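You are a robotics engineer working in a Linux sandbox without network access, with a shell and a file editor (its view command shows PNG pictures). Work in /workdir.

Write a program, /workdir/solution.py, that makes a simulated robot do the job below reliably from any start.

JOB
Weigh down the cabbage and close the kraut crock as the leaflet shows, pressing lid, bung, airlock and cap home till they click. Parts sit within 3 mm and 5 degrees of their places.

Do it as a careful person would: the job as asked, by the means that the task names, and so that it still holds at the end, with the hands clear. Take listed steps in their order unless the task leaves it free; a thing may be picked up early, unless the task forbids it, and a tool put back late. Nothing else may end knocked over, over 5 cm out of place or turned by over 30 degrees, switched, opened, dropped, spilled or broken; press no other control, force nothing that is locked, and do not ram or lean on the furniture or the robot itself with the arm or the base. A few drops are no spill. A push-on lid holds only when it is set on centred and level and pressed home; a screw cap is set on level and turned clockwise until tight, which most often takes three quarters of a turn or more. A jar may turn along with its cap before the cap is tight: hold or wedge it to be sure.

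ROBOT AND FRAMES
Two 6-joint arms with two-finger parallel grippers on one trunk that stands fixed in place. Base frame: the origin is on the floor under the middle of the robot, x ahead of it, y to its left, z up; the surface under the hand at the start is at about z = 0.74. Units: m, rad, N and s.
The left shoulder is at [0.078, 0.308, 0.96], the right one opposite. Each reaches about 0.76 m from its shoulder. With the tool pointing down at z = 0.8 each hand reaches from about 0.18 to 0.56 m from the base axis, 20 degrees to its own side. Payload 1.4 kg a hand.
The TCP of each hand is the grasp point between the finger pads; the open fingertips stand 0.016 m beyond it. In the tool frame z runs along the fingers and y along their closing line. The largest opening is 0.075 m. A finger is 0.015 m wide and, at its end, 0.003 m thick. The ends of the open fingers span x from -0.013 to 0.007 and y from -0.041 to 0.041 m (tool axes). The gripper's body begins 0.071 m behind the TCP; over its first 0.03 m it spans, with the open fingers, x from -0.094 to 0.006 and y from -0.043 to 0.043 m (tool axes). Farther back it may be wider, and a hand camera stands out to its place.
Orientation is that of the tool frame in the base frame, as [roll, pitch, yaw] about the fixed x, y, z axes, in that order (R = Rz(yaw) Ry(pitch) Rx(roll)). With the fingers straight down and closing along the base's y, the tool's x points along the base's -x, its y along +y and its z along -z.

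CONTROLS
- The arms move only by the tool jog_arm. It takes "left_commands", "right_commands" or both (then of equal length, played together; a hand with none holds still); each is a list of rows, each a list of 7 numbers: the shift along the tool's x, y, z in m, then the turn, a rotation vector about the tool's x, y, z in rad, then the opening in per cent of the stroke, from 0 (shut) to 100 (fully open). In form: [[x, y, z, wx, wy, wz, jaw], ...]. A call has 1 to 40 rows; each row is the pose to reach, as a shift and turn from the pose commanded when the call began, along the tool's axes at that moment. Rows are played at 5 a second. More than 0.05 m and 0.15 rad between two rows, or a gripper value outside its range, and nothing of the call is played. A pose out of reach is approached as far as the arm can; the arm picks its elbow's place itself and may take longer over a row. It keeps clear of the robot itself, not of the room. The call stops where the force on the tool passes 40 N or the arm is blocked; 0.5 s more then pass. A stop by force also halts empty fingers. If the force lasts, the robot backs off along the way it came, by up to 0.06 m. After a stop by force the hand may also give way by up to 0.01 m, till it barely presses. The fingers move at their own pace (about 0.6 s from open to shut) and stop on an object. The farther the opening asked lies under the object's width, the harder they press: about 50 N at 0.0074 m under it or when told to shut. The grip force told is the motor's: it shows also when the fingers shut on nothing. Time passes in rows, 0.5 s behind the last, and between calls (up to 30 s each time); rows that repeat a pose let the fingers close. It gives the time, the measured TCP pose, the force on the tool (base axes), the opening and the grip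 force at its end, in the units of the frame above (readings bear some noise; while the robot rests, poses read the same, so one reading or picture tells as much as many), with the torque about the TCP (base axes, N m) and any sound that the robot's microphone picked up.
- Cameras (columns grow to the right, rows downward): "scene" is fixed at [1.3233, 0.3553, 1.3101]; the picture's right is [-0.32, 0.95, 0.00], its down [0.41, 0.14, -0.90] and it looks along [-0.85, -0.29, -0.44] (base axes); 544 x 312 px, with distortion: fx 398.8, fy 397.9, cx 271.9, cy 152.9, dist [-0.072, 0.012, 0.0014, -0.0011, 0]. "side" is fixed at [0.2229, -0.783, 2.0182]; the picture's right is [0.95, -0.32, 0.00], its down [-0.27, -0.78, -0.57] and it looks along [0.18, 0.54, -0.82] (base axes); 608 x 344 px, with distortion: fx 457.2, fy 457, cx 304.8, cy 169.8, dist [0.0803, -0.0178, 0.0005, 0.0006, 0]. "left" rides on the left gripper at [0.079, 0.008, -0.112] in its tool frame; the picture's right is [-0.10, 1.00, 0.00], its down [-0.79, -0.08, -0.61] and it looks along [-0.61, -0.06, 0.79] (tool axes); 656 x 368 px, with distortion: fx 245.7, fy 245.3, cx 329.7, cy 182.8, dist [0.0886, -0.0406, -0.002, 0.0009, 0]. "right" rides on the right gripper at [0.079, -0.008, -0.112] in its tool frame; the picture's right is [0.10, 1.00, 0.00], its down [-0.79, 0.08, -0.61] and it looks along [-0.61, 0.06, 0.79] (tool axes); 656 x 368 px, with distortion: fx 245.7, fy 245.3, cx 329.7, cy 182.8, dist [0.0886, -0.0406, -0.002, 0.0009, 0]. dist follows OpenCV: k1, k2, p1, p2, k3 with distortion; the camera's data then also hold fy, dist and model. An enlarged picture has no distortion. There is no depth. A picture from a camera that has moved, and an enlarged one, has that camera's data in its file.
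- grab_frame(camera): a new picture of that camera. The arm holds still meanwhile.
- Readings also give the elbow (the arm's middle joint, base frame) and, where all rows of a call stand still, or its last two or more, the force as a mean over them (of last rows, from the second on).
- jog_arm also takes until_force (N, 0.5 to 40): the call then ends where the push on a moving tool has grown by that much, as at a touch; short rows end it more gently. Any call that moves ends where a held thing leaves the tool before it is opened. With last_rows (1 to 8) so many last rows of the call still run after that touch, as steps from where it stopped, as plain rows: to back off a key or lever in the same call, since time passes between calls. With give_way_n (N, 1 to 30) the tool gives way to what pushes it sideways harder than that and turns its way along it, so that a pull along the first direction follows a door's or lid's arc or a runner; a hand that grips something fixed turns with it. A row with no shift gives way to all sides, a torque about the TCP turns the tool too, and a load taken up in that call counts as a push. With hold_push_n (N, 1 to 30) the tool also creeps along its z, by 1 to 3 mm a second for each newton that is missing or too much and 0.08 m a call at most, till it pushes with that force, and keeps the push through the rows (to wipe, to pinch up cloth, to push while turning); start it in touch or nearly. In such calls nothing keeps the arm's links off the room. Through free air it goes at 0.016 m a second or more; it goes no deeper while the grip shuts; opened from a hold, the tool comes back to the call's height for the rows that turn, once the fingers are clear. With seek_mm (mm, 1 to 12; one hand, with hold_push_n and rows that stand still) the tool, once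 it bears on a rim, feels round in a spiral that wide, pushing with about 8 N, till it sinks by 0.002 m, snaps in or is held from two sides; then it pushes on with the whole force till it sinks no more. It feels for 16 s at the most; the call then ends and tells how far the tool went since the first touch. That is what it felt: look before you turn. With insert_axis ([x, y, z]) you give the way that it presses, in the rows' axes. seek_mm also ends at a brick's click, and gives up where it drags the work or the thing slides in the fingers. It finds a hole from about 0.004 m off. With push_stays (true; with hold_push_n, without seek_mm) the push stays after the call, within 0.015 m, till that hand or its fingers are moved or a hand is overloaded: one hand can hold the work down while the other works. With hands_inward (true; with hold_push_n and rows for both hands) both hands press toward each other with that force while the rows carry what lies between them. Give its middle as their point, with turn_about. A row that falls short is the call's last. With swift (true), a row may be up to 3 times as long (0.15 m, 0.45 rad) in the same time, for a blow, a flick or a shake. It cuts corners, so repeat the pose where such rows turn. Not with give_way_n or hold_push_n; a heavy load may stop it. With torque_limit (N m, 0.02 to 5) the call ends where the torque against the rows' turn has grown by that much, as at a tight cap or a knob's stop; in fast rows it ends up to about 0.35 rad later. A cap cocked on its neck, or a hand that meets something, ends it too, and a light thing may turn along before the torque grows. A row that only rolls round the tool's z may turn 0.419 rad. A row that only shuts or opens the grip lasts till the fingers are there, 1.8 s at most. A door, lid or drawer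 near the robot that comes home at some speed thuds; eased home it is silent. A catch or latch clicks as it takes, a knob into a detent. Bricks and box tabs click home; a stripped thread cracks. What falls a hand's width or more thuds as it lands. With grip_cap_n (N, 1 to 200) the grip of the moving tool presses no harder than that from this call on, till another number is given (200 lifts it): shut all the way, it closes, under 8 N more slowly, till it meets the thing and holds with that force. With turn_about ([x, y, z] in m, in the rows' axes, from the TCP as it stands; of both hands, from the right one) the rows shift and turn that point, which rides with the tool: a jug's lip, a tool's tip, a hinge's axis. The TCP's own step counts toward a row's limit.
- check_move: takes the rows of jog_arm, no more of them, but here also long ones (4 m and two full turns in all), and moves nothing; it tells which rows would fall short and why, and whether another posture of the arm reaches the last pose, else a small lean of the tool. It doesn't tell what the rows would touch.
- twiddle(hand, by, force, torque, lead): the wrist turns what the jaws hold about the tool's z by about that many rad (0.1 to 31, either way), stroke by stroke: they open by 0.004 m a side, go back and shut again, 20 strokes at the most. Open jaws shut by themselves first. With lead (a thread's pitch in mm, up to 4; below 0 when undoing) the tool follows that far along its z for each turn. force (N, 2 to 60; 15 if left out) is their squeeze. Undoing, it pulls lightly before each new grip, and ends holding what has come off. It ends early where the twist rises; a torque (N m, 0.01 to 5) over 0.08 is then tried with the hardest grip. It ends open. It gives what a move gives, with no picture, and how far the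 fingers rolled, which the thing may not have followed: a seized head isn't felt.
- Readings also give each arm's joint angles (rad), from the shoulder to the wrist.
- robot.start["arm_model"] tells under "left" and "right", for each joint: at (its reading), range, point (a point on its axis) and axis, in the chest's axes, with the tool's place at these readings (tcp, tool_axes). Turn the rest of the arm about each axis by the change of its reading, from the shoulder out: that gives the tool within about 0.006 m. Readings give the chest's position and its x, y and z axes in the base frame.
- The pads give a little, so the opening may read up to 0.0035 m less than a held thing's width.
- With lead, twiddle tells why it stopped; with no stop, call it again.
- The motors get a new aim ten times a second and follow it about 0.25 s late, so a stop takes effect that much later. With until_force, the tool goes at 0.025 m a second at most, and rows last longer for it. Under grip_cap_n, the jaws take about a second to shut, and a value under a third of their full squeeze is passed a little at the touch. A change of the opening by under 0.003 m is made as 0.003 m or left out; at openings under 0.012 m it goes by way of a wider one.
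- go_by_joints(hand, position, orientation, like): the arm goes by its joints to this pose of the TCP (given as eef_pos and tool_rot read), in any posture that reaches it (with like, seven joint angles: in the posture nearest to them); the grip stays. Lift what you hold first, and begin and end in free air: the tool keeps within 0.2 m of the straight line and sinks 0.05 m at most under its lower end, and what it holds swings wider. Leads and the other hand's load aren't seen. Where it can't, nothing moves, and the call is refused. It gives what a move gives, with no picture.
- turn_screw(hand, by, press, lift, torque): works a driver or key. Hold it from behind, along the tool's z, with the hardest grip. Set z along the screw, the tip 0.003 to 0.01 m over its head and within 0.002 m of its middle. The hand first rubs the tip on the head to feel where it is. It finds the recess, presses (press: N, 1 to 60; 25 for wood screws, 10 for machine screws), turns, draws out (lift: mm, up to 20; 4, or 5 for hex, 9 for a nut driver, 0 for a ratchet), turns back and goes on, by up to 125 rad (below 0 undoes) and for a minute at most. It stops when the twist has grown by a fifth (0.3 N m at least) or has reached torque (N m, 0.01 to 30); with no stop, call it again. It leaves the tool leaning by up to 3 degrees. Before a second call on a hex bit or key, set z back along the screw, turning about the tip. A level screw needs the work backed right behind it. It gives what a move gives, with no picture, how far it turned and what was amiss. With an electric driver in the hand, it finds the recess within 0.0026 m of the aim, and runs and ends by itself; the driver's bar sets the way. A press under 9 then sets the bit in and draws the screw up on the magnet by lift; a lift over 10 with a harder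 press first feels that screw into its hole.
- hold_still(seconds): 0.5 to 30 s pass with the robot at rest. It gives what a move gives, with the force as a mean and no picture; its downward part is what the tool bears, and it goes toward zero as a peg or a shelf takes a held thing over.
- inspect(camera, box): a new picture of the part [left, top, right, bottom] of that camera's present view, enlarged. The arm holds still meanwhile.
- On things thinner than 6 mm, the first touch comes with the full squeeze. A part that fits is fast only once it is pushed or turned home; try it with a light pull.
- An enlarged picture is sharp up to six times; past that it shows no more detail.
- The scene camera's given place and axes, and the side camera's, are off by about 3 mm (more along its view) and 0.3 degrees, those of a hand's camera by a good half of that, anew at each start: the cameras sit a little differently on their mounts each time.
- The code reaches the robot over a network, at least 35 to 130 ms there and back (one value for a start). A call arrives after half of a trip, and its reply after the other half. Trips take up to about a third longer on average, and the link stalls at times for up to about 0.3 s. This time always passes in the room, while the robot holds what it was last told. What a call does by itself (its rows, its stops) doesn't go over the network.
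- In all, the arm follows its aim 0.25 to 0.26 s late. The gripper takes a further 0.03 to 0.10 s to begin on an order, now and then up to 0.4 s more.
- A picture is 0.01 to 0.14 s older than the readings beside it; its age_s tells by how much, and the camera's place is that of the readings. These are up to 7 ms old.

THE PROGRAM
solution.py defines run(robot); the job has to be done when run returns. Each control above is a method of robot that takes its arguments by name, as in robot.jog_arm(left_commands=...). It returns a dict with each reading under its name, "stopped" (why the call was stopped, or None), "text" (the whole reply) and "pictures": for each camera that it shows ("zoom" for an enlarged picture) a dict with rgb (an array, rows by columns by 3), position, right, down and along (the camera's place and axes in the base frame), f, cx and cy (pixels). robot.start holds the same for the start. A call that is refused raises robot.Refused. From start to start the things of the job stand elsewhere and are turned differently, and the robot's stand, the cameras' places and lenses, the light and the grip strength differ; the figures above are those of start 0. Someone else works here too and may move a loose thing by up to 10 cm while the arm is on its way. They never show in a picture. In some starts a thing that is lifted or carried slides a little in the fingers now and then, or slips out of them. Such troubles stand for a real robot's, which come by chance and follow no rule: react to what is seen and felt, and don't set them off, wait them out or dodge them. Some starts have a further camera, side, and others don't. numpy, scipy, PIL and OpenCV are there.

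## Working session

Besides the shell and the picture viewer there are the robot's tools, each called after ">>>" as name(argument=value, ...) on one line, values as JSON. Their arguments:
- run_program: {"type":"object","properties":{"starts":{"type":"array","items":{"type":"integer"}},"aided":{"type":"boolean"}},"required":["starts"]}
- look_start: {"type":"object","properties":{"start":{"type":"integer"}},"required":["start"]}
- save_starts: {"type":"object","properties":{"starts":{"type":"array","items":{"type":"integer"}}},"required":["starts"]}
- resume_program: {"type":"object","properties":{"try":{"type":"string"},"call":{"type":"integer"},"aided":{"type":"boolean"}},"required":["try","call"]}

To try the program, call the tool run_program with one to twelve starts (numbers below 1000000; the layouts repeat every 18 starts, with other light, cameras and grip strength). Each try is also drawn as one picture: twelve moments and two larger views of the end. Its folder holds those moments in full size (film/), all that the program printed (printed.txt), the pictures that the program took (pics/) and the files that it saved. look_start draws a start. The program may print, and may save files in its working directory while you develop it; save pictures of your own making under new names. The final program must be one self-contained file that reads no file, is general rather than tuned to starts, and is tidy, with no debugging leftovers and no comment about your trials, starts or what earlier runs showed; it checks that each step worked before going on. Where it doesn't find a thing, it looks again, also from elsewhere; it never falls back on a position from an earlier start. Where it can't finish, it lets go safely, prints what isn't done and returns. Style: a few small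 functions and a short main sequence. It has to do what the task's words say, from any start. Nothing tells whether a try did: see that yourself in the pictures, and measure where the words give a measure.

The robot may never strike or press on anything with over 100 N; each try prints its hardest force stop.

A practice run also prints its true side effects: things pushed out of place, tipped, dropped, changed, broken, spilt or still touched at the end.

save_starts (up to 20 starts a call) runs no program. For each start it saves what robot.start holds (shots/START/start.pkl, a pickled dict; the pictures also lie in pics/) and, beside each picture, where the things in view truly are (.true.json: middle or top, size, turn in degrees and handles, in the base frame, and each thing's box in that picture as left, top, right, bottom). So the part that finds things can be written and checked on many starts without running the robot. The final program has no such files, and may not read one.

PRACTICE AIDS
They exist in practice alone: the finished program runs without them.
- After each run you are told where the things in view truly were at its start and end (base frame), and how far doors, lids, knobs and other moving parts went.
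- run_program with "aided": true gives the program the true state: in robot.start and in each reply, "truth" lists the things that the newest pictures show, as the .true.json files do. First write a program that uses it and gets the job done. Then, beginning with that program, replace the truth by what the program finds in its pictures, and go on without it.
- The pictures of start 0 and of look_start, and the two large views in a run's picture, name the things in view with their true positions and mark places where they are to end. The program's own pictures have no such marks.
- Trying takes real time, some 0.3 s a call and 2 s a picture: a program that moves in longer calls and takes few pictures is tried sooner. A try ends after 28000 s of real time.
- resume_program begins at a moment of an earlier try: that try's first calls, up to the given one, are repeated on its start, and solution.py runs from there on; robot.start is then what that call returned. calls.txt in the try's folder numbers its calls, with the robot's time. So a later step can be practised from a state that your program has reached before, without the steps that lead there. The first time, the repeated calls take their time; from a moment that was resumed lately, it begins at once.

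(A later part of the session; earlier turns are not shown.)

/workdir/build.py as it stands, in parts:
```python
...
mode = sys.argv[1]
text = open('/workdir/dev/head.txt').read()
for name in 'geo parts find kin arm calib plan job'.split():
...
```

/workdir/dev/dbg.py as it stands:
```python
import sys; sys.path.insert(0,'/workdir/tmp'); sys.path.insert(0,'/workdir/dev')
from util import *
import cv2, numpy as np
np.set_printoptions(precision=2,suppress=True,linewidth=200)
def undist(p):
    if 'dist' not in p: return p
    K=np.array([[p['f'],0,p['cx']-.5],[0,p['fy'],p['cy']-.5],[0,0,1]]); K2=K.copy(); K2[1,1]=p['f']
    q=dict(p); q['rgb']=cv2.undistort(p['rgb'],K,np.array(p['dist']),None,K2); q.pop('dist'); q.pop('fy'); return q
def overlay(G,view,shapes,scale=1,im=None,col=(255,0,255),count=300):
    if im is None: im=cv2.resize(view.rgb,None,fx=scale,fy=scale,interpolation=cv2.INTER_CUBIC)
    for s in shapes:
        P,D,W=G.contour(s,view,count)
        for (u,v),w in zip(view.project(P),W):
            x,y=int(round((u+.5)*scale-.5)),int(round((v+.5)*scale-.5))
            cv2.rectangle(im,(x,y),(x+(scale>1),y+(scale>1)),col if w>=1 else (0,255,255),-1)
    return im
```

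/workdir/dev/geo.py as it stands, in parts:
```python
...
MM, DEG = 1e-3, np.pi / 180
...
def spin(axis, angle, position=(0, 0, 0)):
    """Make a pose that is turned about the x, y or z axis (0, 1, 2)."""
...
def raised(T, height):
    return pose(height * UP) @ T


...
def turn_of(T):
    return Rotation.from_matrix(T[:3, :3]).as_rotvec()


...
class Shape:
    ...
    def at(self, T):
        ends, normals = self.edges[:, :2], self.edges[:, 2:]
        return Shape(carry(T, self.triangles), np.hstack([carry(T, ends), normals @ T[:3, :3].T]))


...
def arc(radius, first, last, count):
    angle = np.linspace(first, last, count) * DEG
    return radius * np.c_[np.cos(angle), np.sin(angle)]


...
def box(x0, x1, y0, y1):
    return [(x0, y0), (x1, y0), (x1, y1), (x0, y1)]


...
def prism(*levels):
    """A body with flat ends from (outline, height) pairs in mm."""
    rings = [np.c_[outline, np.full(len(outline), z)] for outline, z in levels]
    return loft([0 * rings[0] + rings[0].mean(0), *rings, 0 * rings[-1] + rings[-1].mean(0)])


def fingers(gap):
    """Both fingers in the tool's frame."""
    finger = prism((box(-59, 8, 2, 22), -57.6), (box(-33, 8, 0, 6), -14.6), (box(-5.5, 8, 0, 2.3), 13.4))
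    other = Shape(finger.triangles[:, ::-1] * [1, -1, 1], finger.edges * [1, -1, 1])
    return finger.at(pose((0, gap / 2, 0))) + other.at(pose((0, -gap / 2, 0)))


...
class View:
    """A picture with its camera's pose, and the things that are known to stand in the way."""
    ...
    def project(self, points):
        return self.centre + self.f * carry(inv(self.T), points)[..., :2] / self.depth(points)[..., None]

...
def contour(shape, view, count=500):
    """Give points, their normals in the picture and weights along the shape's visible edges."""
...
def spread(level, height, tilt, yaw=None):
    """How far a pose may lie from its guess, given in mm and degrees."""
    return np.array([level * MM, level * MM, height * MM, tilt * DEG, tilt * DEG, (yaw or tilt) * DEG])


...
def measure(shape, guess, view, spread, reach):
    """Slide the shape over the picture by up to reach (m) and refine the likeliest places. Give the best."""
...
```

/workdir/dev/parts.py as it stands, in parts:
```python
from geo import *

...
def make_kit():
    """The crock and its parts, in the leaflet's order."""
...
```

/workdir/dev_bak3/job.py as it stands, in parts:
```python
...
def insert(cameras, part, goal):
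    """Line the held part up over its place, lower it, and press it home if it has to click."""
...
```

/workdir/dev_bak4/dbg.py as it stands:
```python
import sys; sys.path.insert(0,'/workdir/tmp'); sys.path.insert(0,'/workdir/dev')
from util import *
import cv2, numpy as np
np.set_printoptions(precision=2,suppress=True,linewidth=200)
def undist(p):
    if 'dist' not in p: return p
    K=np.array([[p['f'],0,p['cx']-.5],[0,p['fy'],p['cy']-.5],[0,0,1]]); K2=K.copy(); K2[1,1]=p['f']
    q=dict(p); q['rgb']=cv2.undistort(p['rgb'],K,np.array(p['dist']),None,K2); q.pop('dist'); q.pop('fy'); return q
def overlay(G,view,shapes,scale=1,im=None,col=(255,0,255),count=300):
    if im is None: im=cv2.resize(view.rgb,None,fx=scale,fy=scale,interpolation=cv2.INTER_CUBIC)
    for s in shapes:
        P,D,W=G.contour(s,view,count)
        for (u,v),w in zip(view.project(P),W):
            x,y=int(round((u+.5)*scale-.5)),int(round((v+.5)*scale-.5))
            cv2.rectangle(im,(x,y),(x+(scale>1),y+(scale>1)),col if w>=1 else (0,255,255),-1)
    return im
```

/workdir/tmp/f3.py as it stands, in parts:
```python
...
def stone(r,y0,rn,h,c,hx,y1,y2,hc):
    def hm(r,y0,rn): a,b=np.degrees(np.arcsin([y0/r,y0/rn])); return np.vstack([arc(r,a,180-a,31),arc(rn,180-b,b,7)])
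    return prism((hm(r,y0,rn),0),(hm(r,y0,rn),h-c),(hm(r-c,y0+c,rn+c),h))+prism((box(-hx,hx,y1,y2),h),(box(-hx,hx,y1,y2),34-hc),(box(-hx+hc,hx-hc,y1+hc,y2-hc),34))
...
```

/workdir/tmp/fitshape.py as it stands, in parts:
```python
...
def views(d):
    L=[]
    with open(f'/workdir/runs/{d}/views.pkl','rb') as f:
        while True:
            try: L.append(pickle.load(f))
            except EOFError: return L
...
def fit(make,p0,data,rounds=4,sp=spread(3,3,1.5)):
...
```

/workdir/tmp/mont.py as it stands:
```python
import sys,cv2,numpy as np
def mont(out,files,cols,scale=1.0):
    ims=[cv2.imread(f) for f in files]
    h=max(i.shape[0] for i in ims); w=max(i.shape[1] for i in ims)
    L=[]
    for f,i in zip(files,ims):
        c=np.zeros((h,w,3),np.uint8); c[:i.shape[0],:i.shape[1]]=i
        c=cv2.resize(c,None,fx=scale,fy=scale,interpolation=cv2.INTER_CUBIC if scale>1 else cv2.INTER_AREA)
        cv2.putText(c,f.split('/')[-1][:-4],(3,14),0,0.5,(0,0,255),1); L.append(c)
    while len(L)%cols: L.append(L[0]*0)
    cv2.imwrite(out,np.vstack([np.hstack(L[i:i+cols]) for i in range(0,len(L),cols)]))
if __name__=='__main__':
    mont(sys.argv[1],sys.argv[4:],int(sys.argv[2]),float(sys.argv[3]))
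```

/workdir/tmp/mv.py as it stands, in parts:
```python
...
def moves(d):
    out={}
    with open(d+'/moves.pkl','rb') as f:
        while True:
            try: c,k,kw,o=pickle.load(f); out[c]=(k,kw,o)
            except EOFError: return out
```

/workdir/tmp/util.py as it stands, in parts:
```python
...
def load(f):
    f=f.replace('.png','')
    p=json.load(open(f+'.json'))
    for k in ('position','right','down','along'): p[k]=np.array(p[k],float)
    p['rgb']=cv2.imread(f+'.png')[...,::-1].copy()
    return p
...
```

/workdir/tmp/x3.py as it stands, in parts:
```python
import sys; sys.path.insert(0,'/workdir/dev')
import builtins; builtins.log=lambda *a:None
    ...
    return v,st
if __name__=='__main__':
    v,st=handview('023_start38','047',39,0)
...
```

View /workdir/runs/028_start75/film.png

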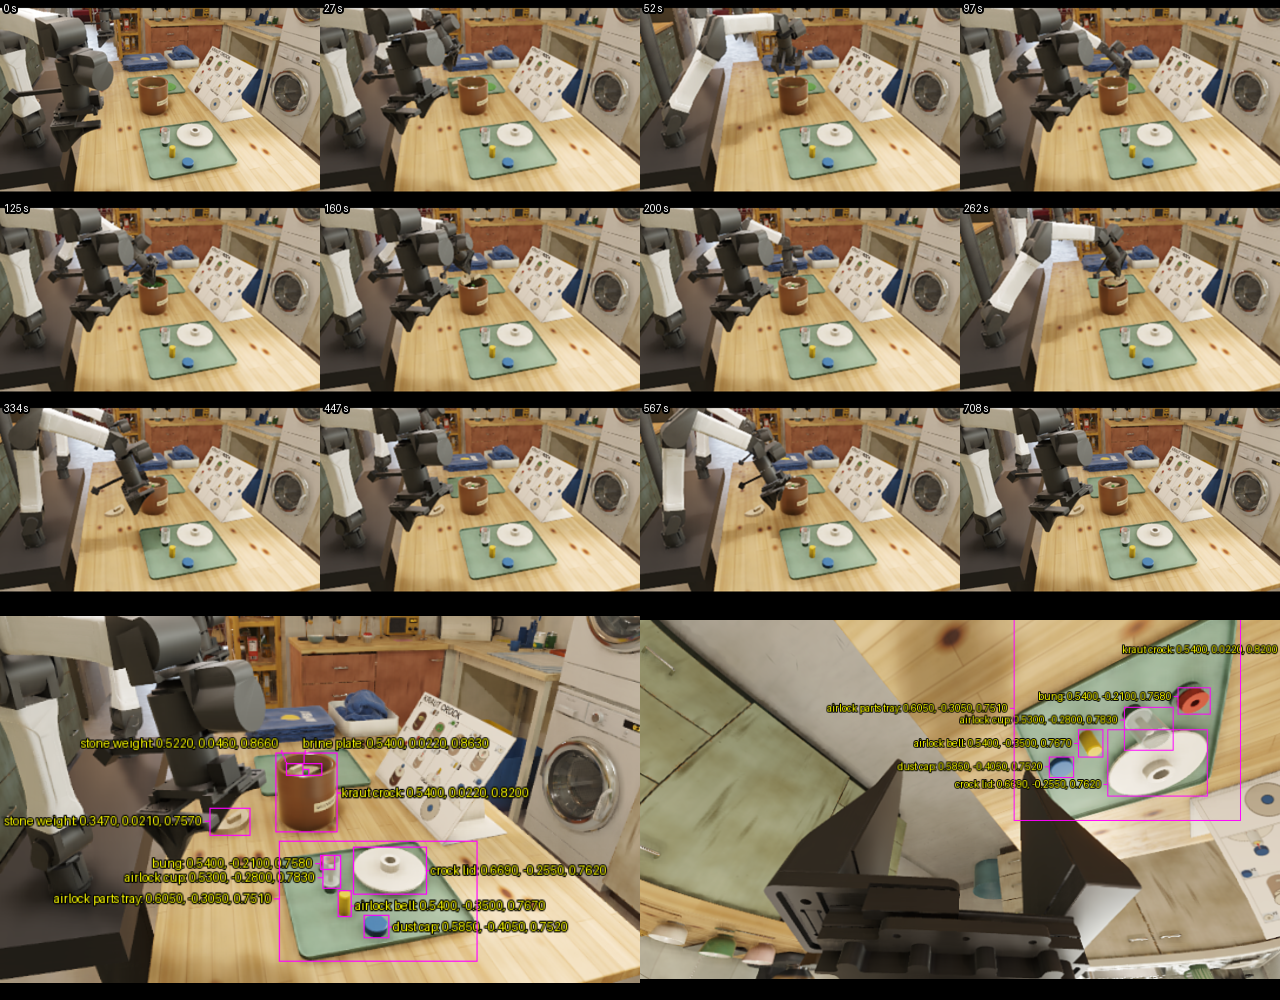

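```bash
cd /workdir && python3 tmp/mont.py tmp/m.png 2 1 runs/028_start75/v169_065.jpg runs/028_start75/v176_069.jpg runs/028_start75/v202_070.jpg runs/028_start75/v206_071.jpg runs/028_start63/v204_*[0-9].jpg && python3 - <<'E'
import pickle,numpy as np
np.set_printoptions(precision=1,suppress=True,linewidth=200)
for s,a,b in ((75,159,182),(63,200,213),(63,136,162)):
    print(s)
    f=open(f'/workdir/runs/028_start{s}/moves.pkl','rb')
    while 1:
        try: c,k,kw,o=pickle.load(f)
        except EOFError: break
        if a<=c<=b: print(c,np.array(o['right_eef_pos'])*1000,np.degrees(o['right_tool_rot']),o['right_contact_force'],o['right_moment'],np.degrees(o['right_joint angles']))
E
```

```text
75
160 [560.6 -11.7 939.6] [-179.9   38.4 -140.7] [1.4, 0.4, -1.7] [0.0, 0.02, 0.0] [28.7 46.8  0.  53.7 41.7 83.6 -8.3]
162 [561.3 -10.9 939.2] [-179.8   38.6 -140.6] [-1.3, -1.1, -2.5] [-0.03, 0.0, -0.01] [28.8 46.9  0.  53.5 41.4 83.6 -8.3]
163 [560.6 -11.  933.4] [-179.9   38.4 -140.6] [0.9, 0.2, -2.3] [-0.01, 0.05, 0.01] [28.8 46.8  0.  54.9 40.3 83.6 -8.3]
164 [560.4 -12.6 926.3] [ 179.8   38.4 -140.9] [1.9, 1.1, -1.7] [-0.04, 0.02, 0.01] [28.6 46.5  0.  57.2 38.4 83.3 -8.3]
165 [561.3 -11.2 925.3] [ 180.    38.9 -140.8] [2.2, 1.3, -1.7] [0.0, 0.03, -0.02] [28.6 46.4  0.  57.7 37.5 83.3 -8.3]
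166 [560.9 -12.4 921.4] [ 179.9   38.7 -140.9] [1.0, 1.2, -1.3] [-0.02, 0.01, -0.01] [28.6 46.4  0.  58.5 36.9 83.3 -8.3]
167 [561.3 -12.8 917.4] [ 179.9   38.5 -140.5] [1.0, 0.3, -2.3] [-0.01, 0.03, -0.04] [28.5 46.7  0.  58.8 36.5 83.1 -8.6]
168 [561.8 -11.3 913.2] [ 180.    38.6 -140.4] [-0.4, -0.1, -2.0] [-0.07, 0.03, -0.01] [28.6 46.9  0.  59.5 35.5 83.1 -8.6]
170 [561.3 -12.4 905.1] [-179.7   38.5 -141.2] [2.6, 1.1, -1.2] [-0.06, 0.0, 0.04] [28.7 46.9  0.  61.4 33.7 84.  -7.9]
171 [562.2 -12.3 905.8] [-179.5   38.6 -141.1] [-0.2, 0.6, -3.2] [-0.03, 0.02, -0.03] [28.8 46.9  0.  61.1 33.8 84.2 -8. ]
172 [562.2 -11.8 906.6] [-179.5   38.6 -141.1] [-0.1, -0.9, -2.0] [-0.03, 0.02, -0.01] [28.8 46.9  0.  60.9 33.9 84.2 -8. ]
174 [560.8 -11.3 910.1] [-179.3   38.3 -140.6] [-0.8, -1.3, -2.7] [0.0, 0.01, 0.03] [28.9 47.   0.  60.  35.1 84.2 -8.3]
175 [560.3 -11.5 907.4] [-179.1   38.5 -141. ] [3.2, 0.5, -1.8] [-0.02, 0.01, -0.02] [29.  46.5  0.  61.6 33.7 84.6 -7.9]
177 [561.5 -10.7 907.5] [-179.9   38.8 -141.1] [-1.0, 0.3, -2.6] [0.0, -0.01, 0.01] [28.8 46.8  0.  60.9 33.9 83.8 -7.9]
178 [561.7 -10.7 903.8] [-179.9   38.6 -141.1] [0.2, 0.0, -2.1] [0.01, 0.01, 0.01] [28.8 47.1  0.  61.3 33.4 83.8 -7.9]
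179 [563.2  -8.8 901.7] [-179.8   39.2 -140.9] [-1.4, 0.3, 0.5] [-0.01, 0.13, 0.05] [28.9 47.2  0.  61.9 32.1 83.8 -7.9]
180 [563.2  -8.7 901.7] [-179.8   39.2 -140.9] [-0.6, -1.1, 0.4] [-0.01, 0.12, 0.01] [28.9 47.2  0.  61.9 32.1 83.7 -7.9]
181 [561.8  -9.8 936.6] [-179.9   38.4 -141. ] [0.2, 0.7, -2.8] [-0.01, 0.0, 0.02] [28.9 47.4  0.  53.3 41.4 83.8 -8. ]
182 [350.6  10.3 801.9] [-178.1   38.2 -135.9] [-0.8, 0.0, -1.3] [-0.02, -0.02, -0.01] [ 48.3  25.8   0.  123.4  -7.1  94.5   3.3]
63
201 [554.3  25.3 948. ] [ 174.5   44.2 -144.4] [-1.4, -0.7, -2.1] [-0.01, 0.04, -0.02] [31.1 44.7  0.  58.4 33.1 81.4 -3.2]
202 [556.   24.3 947.7] [ 174.6   44.  -144.4] [-1.7, -0.8, -2.3] [0.0, 0.0, -0.01] [31.  45.1  0.  57.7 33.6 81.5 -3.3]
203 [555.1  24.5 944.8] [ 174.7   43.8 -144.3] [1.3, 1.0, -2.4] [-0.04, 0.02, 0.01] [31.1 45.1  0.  58.2 33.3 81.5 -3.3]
205 [555.7  23.1 941. ] [ 174.6   43.8 -144.5] [1.0, 0.9, -2.5] [-0.02, 0.01, -0.02] [30.9 45.1  0.  59.1 32.5 81.5 -3.3]
206 [556.3  21.6 936.3] [ 173.9   43.8 -145.1] [1.1, 1.1, -2.1] [-0.03, 0.01, -0.01] [30.6 45.   0.  60.3 31.3 81.  -3.1]
207 [557.4  23.4 935.1] [ 174.    43.9 -144.7] [-1.4, -0.6, -2.5] [0.01, -0.02, 0.03] [30.7 45.6  0.  59.6 31.4 80.9 -3.3]
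208 [557.3  23.1 931.9] [ 174.    43.8 -144.7] [0.7, 0.4, -2.6] [-0.05, 0.0, -0.02] [30.7 45.5  0.  60.4 30.7 80.9 -3.3]
209 [557.1  23.  927.8] [ 174.    43.8 -144.8] [1.2, 0.6, -2.0] [-0.02, 0.05, 0.01] [30.7 45.5  0.  61.3 29.8 80.9 -3.3]
210 [556.9  23.2 923.5] [ 174.    43.7 -144.7] [-1.4, -0.1, -2.9] [-0.02, -0.01, 0.03] [30.7 45.7  0.  61.9 29.1 80.9 -3.3]
211 [557.5  23.4 920.6] [ 174.    43.9 -144.7] [0.0, 0.2, -1.9] [-0.04, -0.02, 0.04] [30.7 45.9  0.  62.3 28.3 80.9 -3.3]
212 [557.6  23.4 920.6] [ 174.    43.9 -144.7] [0.7, -0.2, -0.9] [-0.04, 0.02, -0.02] [30.7 45.9  0.  62.3 28.3 80.9 -3.3]
213 [557.2  23.1 957.3] [ 174.    43.8 -144.7] [0.8, -0.3, -3.1] [-0.02, 0.0, -0.01] [30.7 45.6  0.  54.5 36.5 80.8 -3.4]
63
137 [506.9  74.9 943.3] [ 175.3   38.7 -144.6] [2.4, 0.7, -0.8] [-0.01, 0.06, 0.0] [39.1 47.7  0.  51.6 41.8 87.7  2.9]
138 [506.9  74.8 938.7] [ 175.3   38.7 -144.6] [2.0, 1.3, -1.7] [0.02, 0.05, 0.02] [39.1 47.6  0.  52.6 40.9 87.7  2.9]
139 [508.1  75.1 934.5] [ 175.2   39.1 -144.8] [1.6, 0.4, -2.4] [-0.03, 0.02, -0.01] [39.  47.3  0.  54.4 39.  87.6  3. ]
140 [507.6  75.1 929.7] [ 175.2   39.1 -144.8] [1.4, 0.3, -2.9] [-0.03, 0.02, -0.05] [39.1 47.2  0.  55.7 37.8 87.6  3. ]
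141 [506.8  74.9 925.4] [ 175.2   39.  -144.7] [1.9, 1.1, -2.5] [0.0, 0.0, 0.04] [39.1 47.   0.  56.9 36.9 87.6  3. ]
142 [507.3  75.5 922.8] [ 175.1   39.4 -144.8] [1.5, 0.1, -2.1] [-0.01, 0.01, -0.03] [39.1 46.9  0.  57.9 35.7 87.6  3. ]
143 [508.   74.5 919.5] [ 174.9   39.3 -145. ] [0.3, 0.0, -1.7] [0.06, 0.01, 0.02] [38.9 46.9  0.  58.5 35.  87.4  3. ]
145 [506.7  75.4 914.1] [ 175.4   39.  -144.1] [-1.3, -0.7, -2.5] [-0.02, 0.0, -0.01] [39.1 47.2  0.  59.2 34.4 87.5  2.5]
146 [507.8  73.8 913. ] [ 175.4   39.  -143.5] [0.5, 0.1, -1.1] [-0.02, 0.09, -0.01] [38.8 47.3  0.  59.2 34.4 86.9  1.8]
148 [508.6  73.2 910.5] [ 175.1   38.8 -144.1] [-1.0, -1.0, -2.0] [-0.03, 0.04, 0.03] [38.7 47.5  0.  59.4 34.1 86.8  2.2]
149 [509.8  74.6 906.4] [ 175.2   39.  -144.4] [-1.0, 0.4, -1.0] [0.01, 0.0, 0.05] [38.8 47.9  0.  59.7 33.2 87.2  2.5]
150 [508.7  74.6 901. ] [ 174.6   38.9 -145. ] [-0.2, 0.7, -2.0] [-0.04, 0.0, 0.02] [38.8 47.9  0.  60.8 32.1 87.   2.9]
151 [510.5  75.  898.3] [ 174.5   39.2 -145.1] [1.5, 0.8, -3.4] [0.01, 0.02, 0.03] [38.7 48.1  0.  61.3 31.2 87.   3. ]
152 [509.1  74.2 894.1] [ 174.9   39.  -144.5] [1.2, 0.5, -2.5] [-0.02, 0.04, -0.02] [38.7 48.1  0.  62.1 30.7 86.9  2.6]
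154 [510.2  75.1 892.9] [ 174.9   39.2 -144.9] [0.7, -0.4, -1.7] [0.01, 0.01, -0.01] [38.8 48.2  0.  62.3 30.1 87.2  2.9]
156 [510.1  76.1 890.1] [ 175.1   39.1 -144.7] [-1.3, -1.4, -2.6] [-0.02, 0.03, 0.01] [38.9 48.7  0.  62.  30.  87.4  2.9]
158 [510.4  77.  890.5] [ 175.6   39.5 -144.5] [0.7, 0.4, -0.1] [-0.12, 0.13, -0.01] [39.1 48.5  0.  62.4 29.4 87.9  2.8]
159 [510.6  76.9 890.8] [ 175.5   39.5 -144.6] [0.1, 0.5, -0.9] [-0.01, 0.07, 0.02] [39.1 48.5  0.  62.4 29.4 87.8  2.9]
160 [509.8  76.6 891.4] [ 175.3   39.7 -144.7] [4.2, 2.8, -1.3] [-0.12, 0.07, 0.02] [39.1 48.1  0.  63.  29.  87.7  2.9]
162 [511.5  77.8 892.1] [ 175.3   40.2 -144.7] [1.6, 1.1, -0.7] [-0.05, 0.0, -0.01] [39.1 48.2  0.  63.  28.5 87.7  2.9]
```

View /workdir/tmp/m.png

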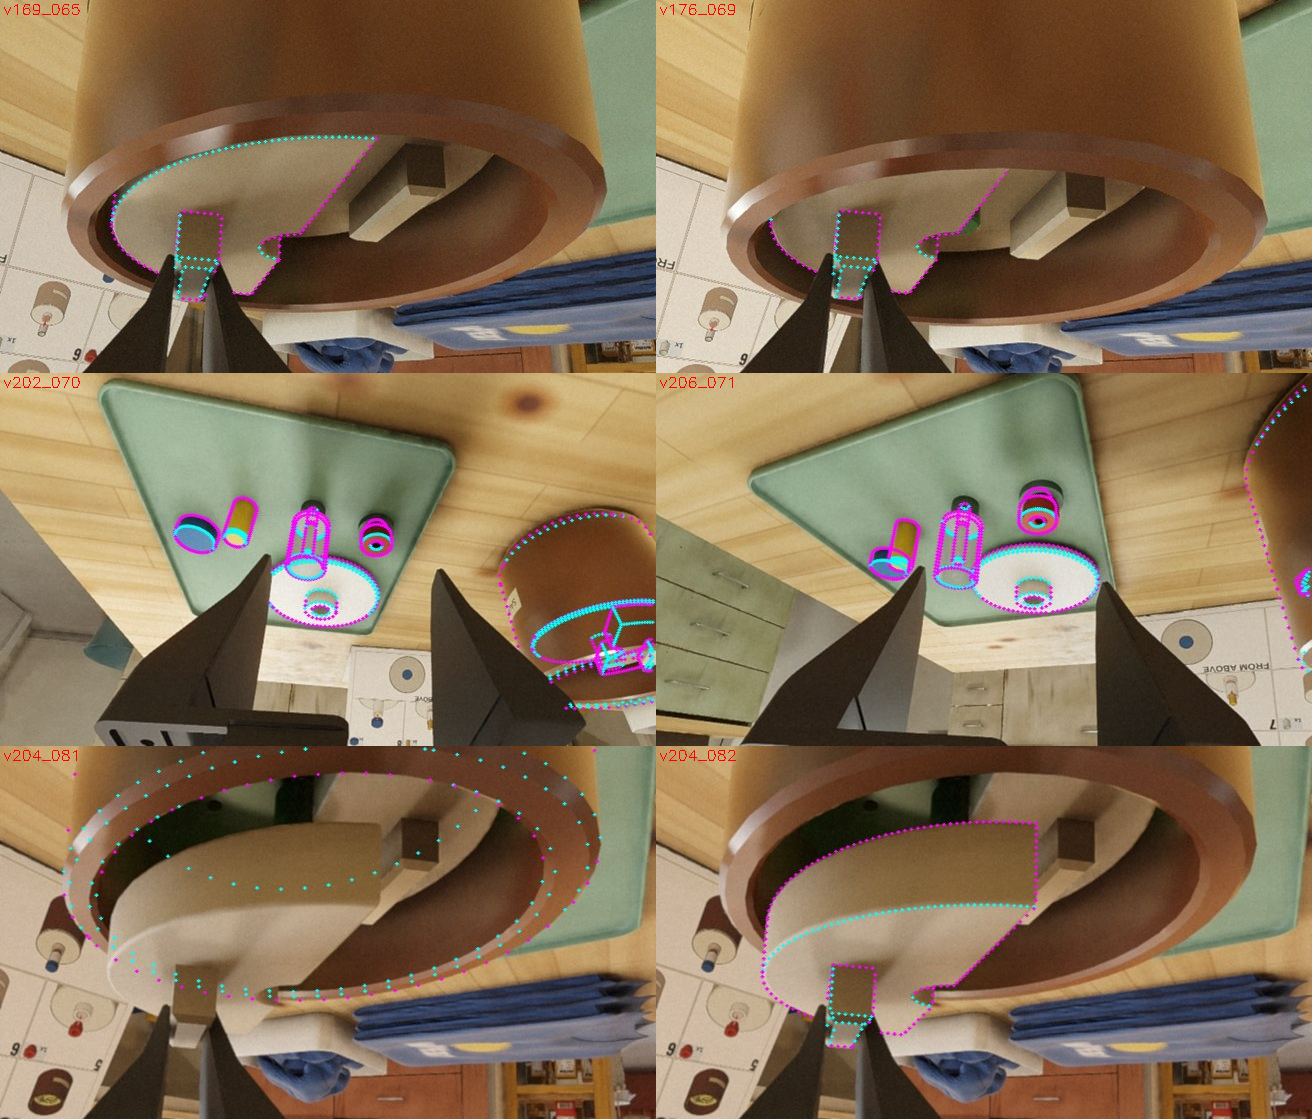

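```bash
cd /workdir && cat > tmp/z1.py <<'E'
import sys,pickle,numpy as np,cv2,builtins
sys.path.insert(0,'/workdir/dev')
builtins.log=lambda *a:None; builtins.show=lambda *a,**k:None
import importlib.util
src=open('/workdir/dev/head.txt').read()
exec(src+open('/workdir/dev/geo.py').read()+open('/workdir/dev/parts.py').read().replace('from geo import *',''))
np.set_printoptions(precision=1,suppress=True,linewidth=200)
def views(d):
    f=open(d+'/views.pkl','rb'); out=[]
    while 1:
        try: out.append(pickle.load(f))
        except EOFError: return out
def mk(v):
    rgb=cv2.imdecode(v['jpg'],1); T=v['T']
    return View(dict(right=T[:3,0],down=T[:3,1],along=T[:3,2],position=T[:3,3],f=v['f'],cx=v['centre'][0]+.5,cy=v['centre'][1]+.5,rgb=rgb))
if __name__=='__main__':
    d=sys.argv[1]; kit=make_kit(); stone=kit[2]; ims=[]
    for v in views(d):
        if v['call'] in map(int,sys.argv[2:]) and 'crock' in v['info']:
            V=mk(v); I=v['info']; crock=I['crock']; T=I['T']
            rel=inv(crock)@T
            flip=spin(2,np.pi) if rel[0,0]>0 else np.eye(4)
            g=raised(crock,0.109)@flip
            V.blockers=[stone.shape.at(T),kit[0].shape.at(crock),fingers(I['gap']).at(I['hand'])]
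            F,q=measure(stone.shape,g,V,spread(3,1,0.3,3),0.006)
            m=inv(g)@F; h=inv(g@spin(2,np.pi))@T
            print(v['call'],'other',m[:3,3]/MM,turn_of(m)/DEG,round(q,2),'held',h[:3,3]/MM,turn_of(h)/DEG)
            im=cv2.resize(V.rgb,None,fx=2,fy=2,interpolation=cv2.INTER_CUBIC)
            P,_,_=contour(stone.shape.at(F),V,200)
            for u,w in V.project(P): cv2.circle(im,(int(2*u+.5),int(2*w+.5)),1,(255,0,255),-1)
            ims.append(im)
    cv2.imwrite('/workdir/tmp/m.png',np.vstack(ims[-2:])[...,::-1])
E
python3 tmp/z1.py runs/028_start75 159 161 169 173 176; sed -n 1,200p runs/028_start75/replies.txt >/dev/null; grep -A12 '^\[17[89]\]' runs/028_start75/replies.txt | cut -c1-260 | grep -v left_
```

```text
159 other [-1.1 -0.3 -0.3] [-0.2 -0.  -0. ] 0.67 held [ 0.8  1.  61. ] [-0.6 -0.2 -0.5]
161 other [-0.8 -0.1 -0.3] [-0.2 -0.   0.4] 0.69 held [ 0.5  1.1 53.9] [ 0.2 -0.1 -0.1]
169 other [-1.  -0.1 -0.3] [-0.2  0.   0.1] 0.75 held [-0.1  0.1 28.6] [-0.5  0.   0.9]
173 other [-1.5 -0.3 -0.1] [-0.1 -0.   0.3] 0.79 held [-0.6  2.7 21.3] [ 0.1  0.1 -0.1]
176 other [-1.4 -0.2 -0.1] [-0.1 -0.   0.2] 0.8 held [ 0.5  1.1 21.5] [ 0.3  0.1 -0.3]
[178] jog_arm {'right_commands': 2} 
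 t: 281.2
right_eef_pos: [0.5617, -0.0107, 0.9038]
right_tool_rot: [-3.14, 0.674, -2.463]
right_contact_force: [0.2, 0.0, -2.1]
--
[179] jog_arm {'right_commands': 2} 
 t: 282.3
right_eef_pos: [0.5632, -0.0088, 0.9017]
right_tool_rot: [-3.138, 0.684, -2.459]
right_contact_force: [-1.4, 0.3, 0.5]
```

View /workdir/tmp/m.png

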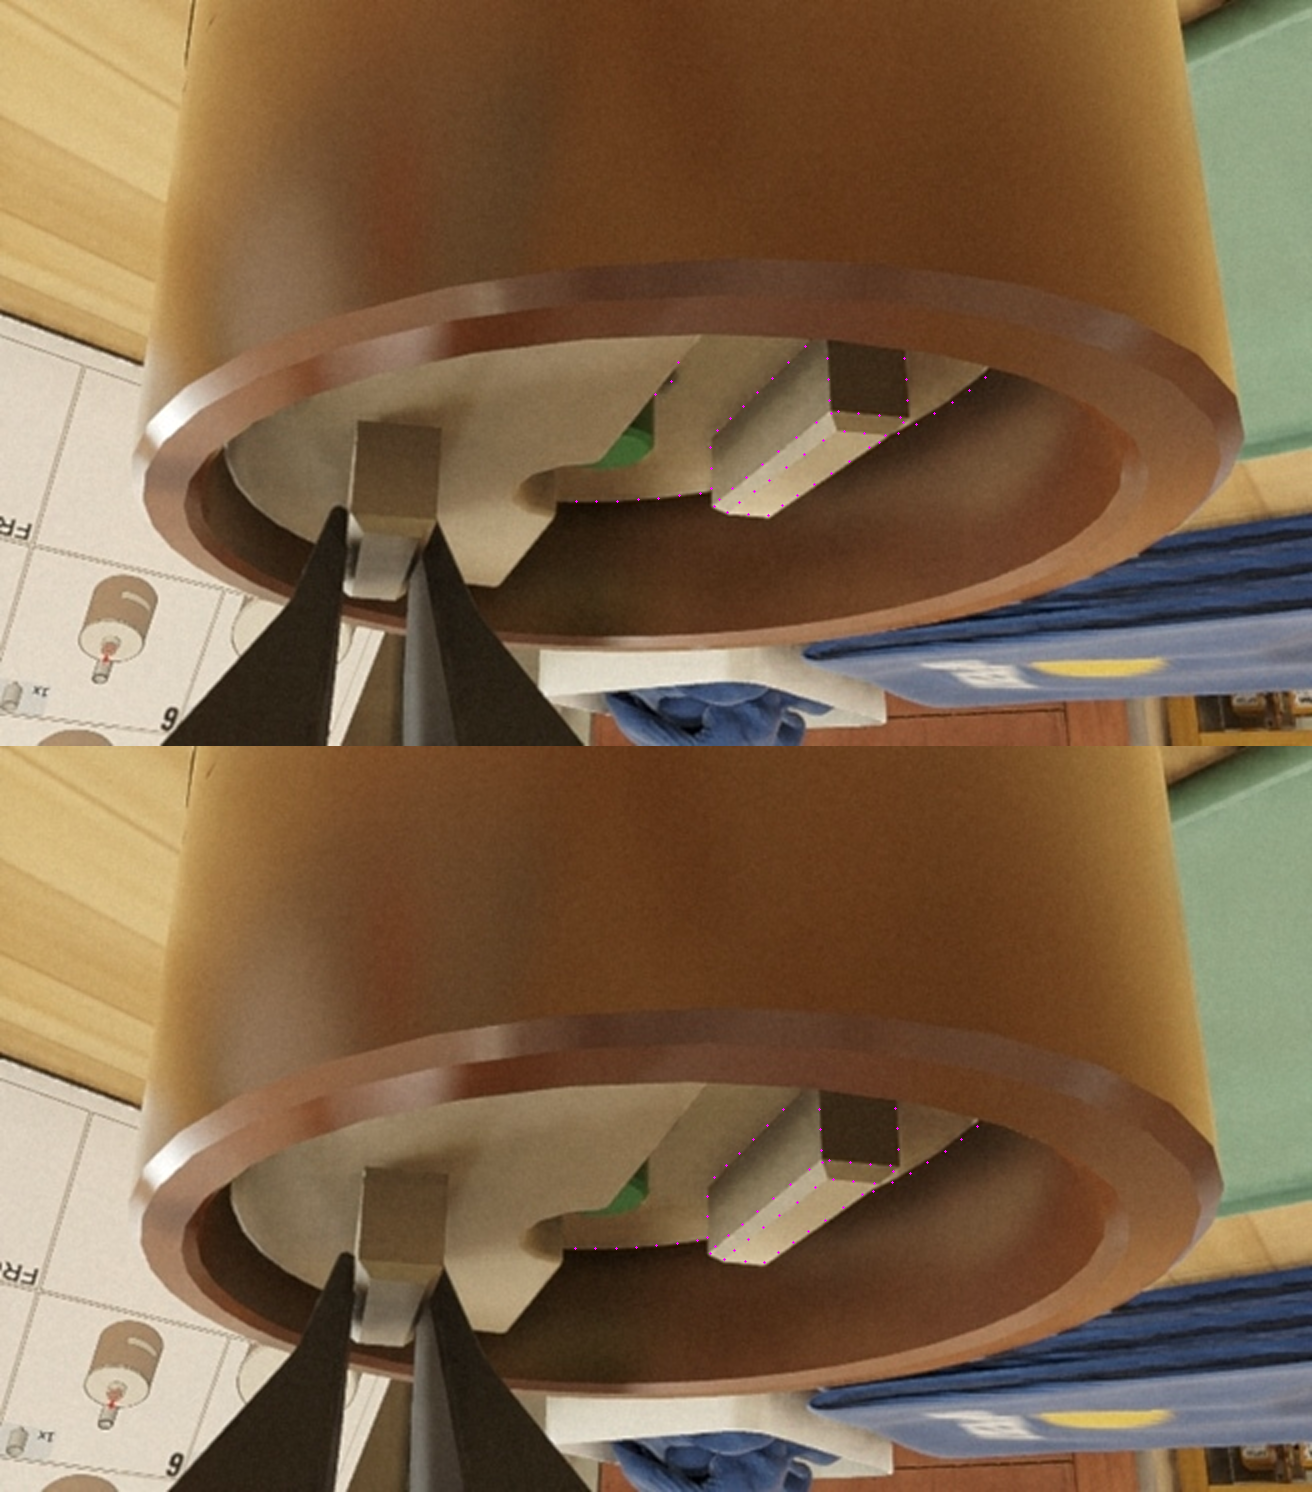

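```bash
cd /workdir && ls shots | tr '\n' ' '; python3 - <<'E'
import json,glob
f=sorted(glob.glob('/workdir/shots/0/pics/*side*.true.json'))
print(f)
d=json.load(open(f[0]))
for t in (d if isinstance(d,list) else d['things']): print(t)
E
cat dev/truth.py; grep -h -E 'label|placed' runs/028_start62/log.txt runs/028_start71/log.txt
```

```text
0 1 10 11 12 13 14 15 16 17 2 3 4 5 6 7 8 9 ['/workdir/shots/0/pics/000_side.true.json']
{'name': 'kraut crock', 'centre': [0.554, 0.012, 0.82], 'size': [0.152, 0.152, 0.16], 'yaw': -135.0, 'tilt': 0, 'foot_top_z': [0.74, 0.9], 'box': [298, 126, 348, 191]}
{'name': 'brine plate', 'centre': [0.625, 0.265, 0.762], 'size': [0.126, 0.126, 0.036], 'yaw': -90.0, 'tilt': 0, 'foot_top_z': [0.744, 0.78], 'box': [299, 100, 334, 127]}
{'name': 'stone weight', 'centre': [0.47, 0.351, 0.761], 'size': [0.122, 0.06, 0.034], 'yaw': 0.0, 'tilt': 0, 'foot_top_z': [0.744, 0.778], 'box': [254, 98, 287, 117]}
{'name': 'stone weight', 'centre': [0.47, 0.241, 0.761], 'size': [0.122, 0.06, 0.034], 'yaw': 0.0, 'tilt': 0, 'foot_top_z': [0.744, 0.778], 'box': [263, 119, 296, 139]}
{'name': 'airlock bell', 'centre': [0.491, -0.308, 0.767], 'size': [0.023, 0.023, 0.047], 'yaw': -176.0, 'tilt': 0, 'foot_top_z': [0.744, 0.791], 'box': [335, 254, 344, 268]}
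{'name': 'crock lid', 'centre': [0.598, -0.253, 0.762], 'size': [0.156, 0.156, 0.036], 'yaw': -86.0, 'tilt': 0, 'foot_top_z': [0.744, 0.78], 'box': [339, 212, 392, 260]}
{'name': 'bung', 'centre': [0.464, -0.197, 0.758], 'size': [0.032, 0.032, 0.028], 'yaw': -86.0, 'tilt': 0, 'foot_top_z': [0.744, 0.772], 'box': [312, 225, 322, 236]}
{'name': 'airlock cup', 'centre': [0.459, -0.267, 0.783], 'size': [0.036, 0.036, 0.078], 'yaw': -86.0, 'tilt': 0, 'foot_top_z': [0.744, 0.822], 'box': [318, 238, 331, 257]}
{'name': 'dust cap', 'centre': [0.521, -0.388, 0.752], 'size': [0.043, 0.043, 0.016], 'yaw': -86.0, 'tilt': 0, 'foot_top_z': [0.744, 0.759], 'box': [352, 277, 367, 293]}
{'name': 'crock weights tray', 'centre': [0.555, 0.305, 0.747], 'size': [0.29, 0.34, 0.014], 'yaw': -90.0, 'tilt': 0, 'foot_top_z': [0.74, 0.754], 'box': [241, 72, 351, 151]}
import json,glob,pickle,numpy as np
from geo import *
NAMES={'kraut crock':'crock','brine plate':'plate','stone weight':'stone','airlock bell':'bell','crock lid':'lid','bung':'bung','airlock cup':'cup','dust cap':'cap'}
def poses(things):
    out={}
    for t in things:
        k=NAMES.get(t['name'])
        if not k: continue
        T=pose([*t['centre'][:2],t['foot_top_z'][0]],[0,0,t['yaw']*DEG])
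        if k=='stone':
            T=T@pose([0,-0.0315,0])
            if 'stone' in out and abs(out['stone']-T).max()>0.01: k='stone2'
        out[k]=T
    return out
def layout(s):
    return poses([t for f in sorted(glob.glob(f'/workdir/shots/{s%18}/pics/*.true.json')) for t in json.load(open(f))['things']])
def start(s): return pickle.load(open(f'/workdir/shots/{s}/start.pkl','rb'))
[36] label 252 22.0
[80] placed plate [-1.2 -0.6 -0.1] [-0.  -0.2  0.1]
[125] placed stone [1.  0.5 0. ] [ 0.3 -0.6  0.3]
[191] placed stone [ 2.7  1.2 -0. ] [-1.  -0.2 -0.7]
[235] placed stone [ 0.6 -0.1 -1.3] [-0.6  0.2  0.8]
[378] placed bell [ 1.1  0.4 -0. ] [-0.1 -0.1 -0.2]
[35] label 99 -0.059
[100] placed plate [-1.3  0.2 -0.1] [ 0.1 -0.2 -0.1]
[173] placed stone [-0.9  0.3 -0.6] [-0.1 -0.4 -3.3]
[248] placed stone [-1.4 -0.3  0.4] [ 0.3  0.8 -1.6]
[384] placed bell [ 1.3 -0.9 -0. ] [-0.   0.5 -1.7]
```

View /workdir/start0/pics/000_side.png

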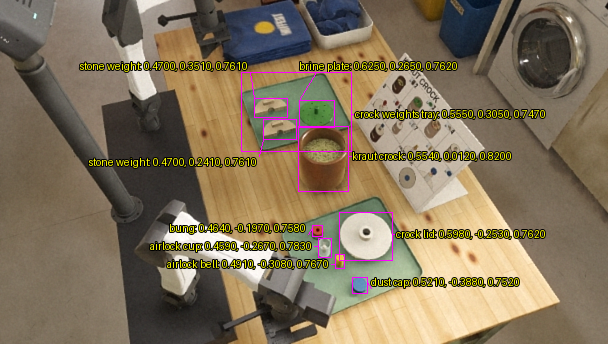

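```bash
cd /workdir && cat tmp/fitshape.py; ls runs/028_start62; ls runs/028_start62/film; tail -3 runs/028_start62/printed.txt; head -c 600 runs/028_start62/calls.txt
```

```text
import sys; sys.path.insert(0,'/workdir/dev')
from dbg import *
from parts import *
import pickle
def views(d):
    L=[]
    with open(f'/workdir/runs/{d}/views.pkl','rb') as f:
        while True:
            try: L.append(pickle.load(f))
            except EOFError: return L
def mk(v):
    T=v['T']; w=View(dict(position=T[:3,3],right=T[:3,0],down=T[:3,1],along=T[:3,2],f=v['f'],cx=v['centre'][0]+.5,cy=v['centre'][1]+.5,rgb=cv2.imdecode(v['jpg'],1)))
    i=v['info']
    if 'hand' in i: w.blockers=[fingers(i['gap']).at(i['hand'])]
    return w
def cost(shape,T,w):
    J,wt,off,clear=edge_terms(shape,T,w,1.5)
    return np.average((clear*np.exp(-.5*(off/1.3)**2)).max(1),weights=wt)
def fit(make,p0,data,rounds=4,sp=spread(3,3,1.5)):
    p=np.array(p0,float)
    for r in range(rounds):
        data=[(w,refine(make(*p),T,[w],T,sp)[0]) for w,T in data]
        sc=lambda p:np.mean([cost(make(*p),T,w) for w,T in data])
        best=sc(p)
        for i in range(len(p)):
            for d in (1,-1,.4,-.4):
                q=p.copy(); q[i]+=d; s=sc(q)
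                if s>best: best,p=s,q
        print(r,p,round(best,3),[round(cost(make(*p),T,w),2) for w,T in data])
    return p,data
calls.txt
cp_125.pkl
cp_134.pkl
cp_159.pkl
cp_204.pkl
cp_235.pkl
cp_245.pkl
cp_252.pkl
cp_262.pkl
cp_272.pkl
cp_290.pkl
cp_301.pkl
cp_312.pkl
cp_323.pkl
cp_337.pkl
cp_347.pkl
cp_360.pkl
cp_378.pkl
cp_390.pkl
cp_397.pkl
cp_40.pkl
cp_407.pkl
cp_51.pkl
cp_80.pkl
cp_91.pkl
film
film.png
label.pkl
log.txt
moves.pkl
pics
printed.txt
replies.txt
solution.py
v008_001.jpg
v010_002.jpg
v012_003.jpg
v014_004.jpg
v016_005.jpg
v018_006.jpg
v020_007.jpg
v023_008.jpg
v025_009.jpg
v027_010.jpg
v029_011.jpg
v031_012.jpg
v033_013.jpg
v035_014.jpg
v040_015.jpg
v043_016.jpg
v045_017.jpg
v051_018.jpg
v053_019.jpg
v053_020.jpg
v055_021.jpg
v055_022.jpg
v063_023.jpg
v063_024.jpg
v065_025.jpg
v065_026.jpg
v067_027.jpg
v067_028.jpg
v069_029.jpg
v069_030.jpg
v074_031.jpg
v074_032.jpg
v076_033.jpg
v076_034.jpg
v080_035.jpg
v080_036.jpg
v082_037.jpg
v084_038.jpg
v091_039.jpg
v093_040.jpg
v093_041.jpg
v095_042.jpg
v095_043.jpg
v097_044.jpg
v097_045.jpg
v099_046.jpg
v099_047.jpg
v108_048.jpg
v108_049.jpg
v111_050.jpg
v111_051.jpg
v113_052.jpg
v113_053.jpg
v119_054.jpg
v119_055.jpg
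v121_056.jpg
v121_057.jpg
v125_058.jpg
v125_059.jpg
v127_060.jpg
v129_061.jpg
v134_062.jpg
v151_063.jpg
v153_064.jpg
v159_065.jpg
v161_066.jpg
v161_067.jpg
v165_068.jpg
v165_069.jpg
v174_070.jpg
v174_071.jpg
v176_072.jpg
v176_073.jpg
v182_074.jpg
v182_075.jpg
v185_076.jpg
v185_077.jpg
v187_078.jpg
v187_079.jpg
v191_080.jpg
v191_081.jpg
v194_082.jpg
v196_083.jpg
v204_084.jpg
v206_085.jpg
v206_086.jpg
v208_087.jpg
v208_088.jpg
v217_089.jpg
v217_090.jpg
v219_091.jpg
v219_092.jpg
v225_093.jpg
v225_094.jpg
v229_095.jpg
v229_096.jpg
v231_097.jpg
v231_098.jpg
v235_099.jpg
v235_100.jpg
v238_101.jpg
v240_102.jpg
v245_103.jpg
v248_104.jpg
v249_105.jpg
v249_106.jpg
v249_107.jpg
v251_108.jpg
v252_109.jpg
v252_110.jpg
v252_111.jpg
v265_112.jpg
v267_113.jpg
v272_114.jpg
v275_115.jpg
v276_116.jpg
v276_117.jpg
v276_118.jpg
v279_119.jpg
v280_120.jpg
v280_121.jpg
v280_122.jpg
v282_123.jpg
v283_124.jpg
v283_125.jpg
v283_126.jpg
v285_127.jpg
v286_128.jpg
v286_129.jpg
v286_130.jpg
v289_131.jpg
v290_132.jpg
v290_133.jpg
v290_134.jpg
v304_135.jpg
v306_136.jpg
v312_137.jpg
v315_138.jpg
v316_139.jpg
v316_140.jpg
v316_141.jpg
v319_142.jpg
v320_143.jpg
v320_144.jpg
v320_145.jpg
v322_146.jpg
v323_147.jpg
v323_148.jpg
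v323_149.jpg
v340_150.jpg
v342_151.jpg
v347_152.jpg
v350_153.jpg
v351_154.jpg
v351_155.jpg
v351_156.jpg
v355_157.jpg
v356_158.jpg
v356_159.jpg
v356_160.jpg
v359_161.jpg
v360_162.jpg
v360_163.jpg
v360_164.jpg
v370_165.jpg
v371_166.jpg
v371_167.jpg
v371_168.jpg
v373_169.jpg
v374_170.jpg
v374_171.jpg
v374_172.jpg
v377_173.jpg
v378_174.jpg
v378_175.jpg
v378_176.jpg
v381_177.jpg
v383_178.jpg
v390_179.jpg
v393_180.jpg
v394_181.jpg
v394_182.jpg
v394_183.jpg
v396_184.jpg
v397_185.jpg
v397_186.jpg
v397_187.jpg
views.pkl
00_0s.png
01_23s.png
02_53s.png
03_92s.png
04_118s.png
05_149s.png
06_196s.png
07_252s.png
08_313s.png
09_388s.png
10_517s.png
11_609s.png
The crock is weighed down and closed.
1 0.3 s inspect
2 1.6 s inspect
3 1.9 s inspect
4 2.1 s inspect
5 2.3 s inspect
6 5.2 s jog_arm
7 10.2 s jog_arm
8 10.2 s inspect
9 14.1 s jog_arm
10 14.2 s inspect
11 16.9 s jog_arm
12 16.9 s inspect
13 19.7 s jog_arm
14 19.8 s inspect
15 22.5 s jog_arm
16 22.6 s inspect
17 25.8 s jog_arm
18 25.8 s inspect
19 28.4 s jog_arm
20 28.4 s inspect
21 34.8 s jog_arm
22 39.8 s jog_arm
23 39.9 s inspect
24 43.8 s jog_arm
25 43.9 s inspect
26 46.7 s jog_arm
27 46.7 s inspect
28 49.9 s jog_arm
29 49.9 s inspect
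30 52.7 s jog_arm
31 52.8 s inspect
32 56.0 s jog_arm
33 56.1 s inspect
34 58.5 s jog_arm
35 
```

```bash
cd /workdir && cat > tmp/z2.py <<'E'
import sys,glob; sys.path.insert(0,'/workdir/tmp')
from fitshape import *
np.set_printoptions(precision=2,suppress=True,linewidth=200)
data=[]
for d in sorted(glob.glob('/workdir/runs/028_*'))[::2]:
    L=[v for v in views(d.split('/')[-1]) if v['info'].get('name')=='stone' and 'crock' not in v['info']]
    data+=[(mk(v),v['info']['T']) for v in L]
print(len(data))
data=data[::2]
def make(R,y0,y1,r,h,hx,h0,h1,ht,ch):
    a0=np.degrees(np.arcsin(y0/R)); a1=np.degrees(np.arcsin(y1/r))
    hm=np.vstack([arc(R,a0,180-a0,31),arc(r,180-a1,a1,7)])
    return prism((hm,0),(hm,h))+prism((box(-hx,hx,h0,h1),h),(box(-hx,hx,h0,h1),ht-ch),(box(-hx+ch,hx-ch,h0+ch,h1-ch),ht))
import io,contextlib
p,data=fit(make,[61,2,2,12,18,20,27.5,39.5,34,2],data,rounds=4)
E
time python3 tmp/z2.py | cut -c1-130
```

```text
47
0 [61.   2.   2.  12.  18.  20.4 27.5 39.9 34.4  2. ] 0.71 [np.float64(0.8), np.float64(0.61), np.float64(0.84), np.float64(0.73),
1 [61.   2.   2.  12.  18.  20.4 27.9 39.9 34.4  2. ] 0.723 [np.float64(0.79), np.float64(0.65), np.float64(0.84), np.float64(0.74
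2 [61.   2.   2.  12.  18.  20.4 27.9 39.9 34.4  2. ] 0.727 [np.float64(0.79), np.float64(0.65), np.float64(0.85), np.float64(0.76
3 [61.   2.   2.  12.  18.  20.4 27.9 39.9 34.4  2. ] 0.726 [np.float64(0.79), np.float64(0.65), np.float64(0.85), np.float64(0.76
real	0m28.871s
user	0m28.473s
sys	0m0.502s
```

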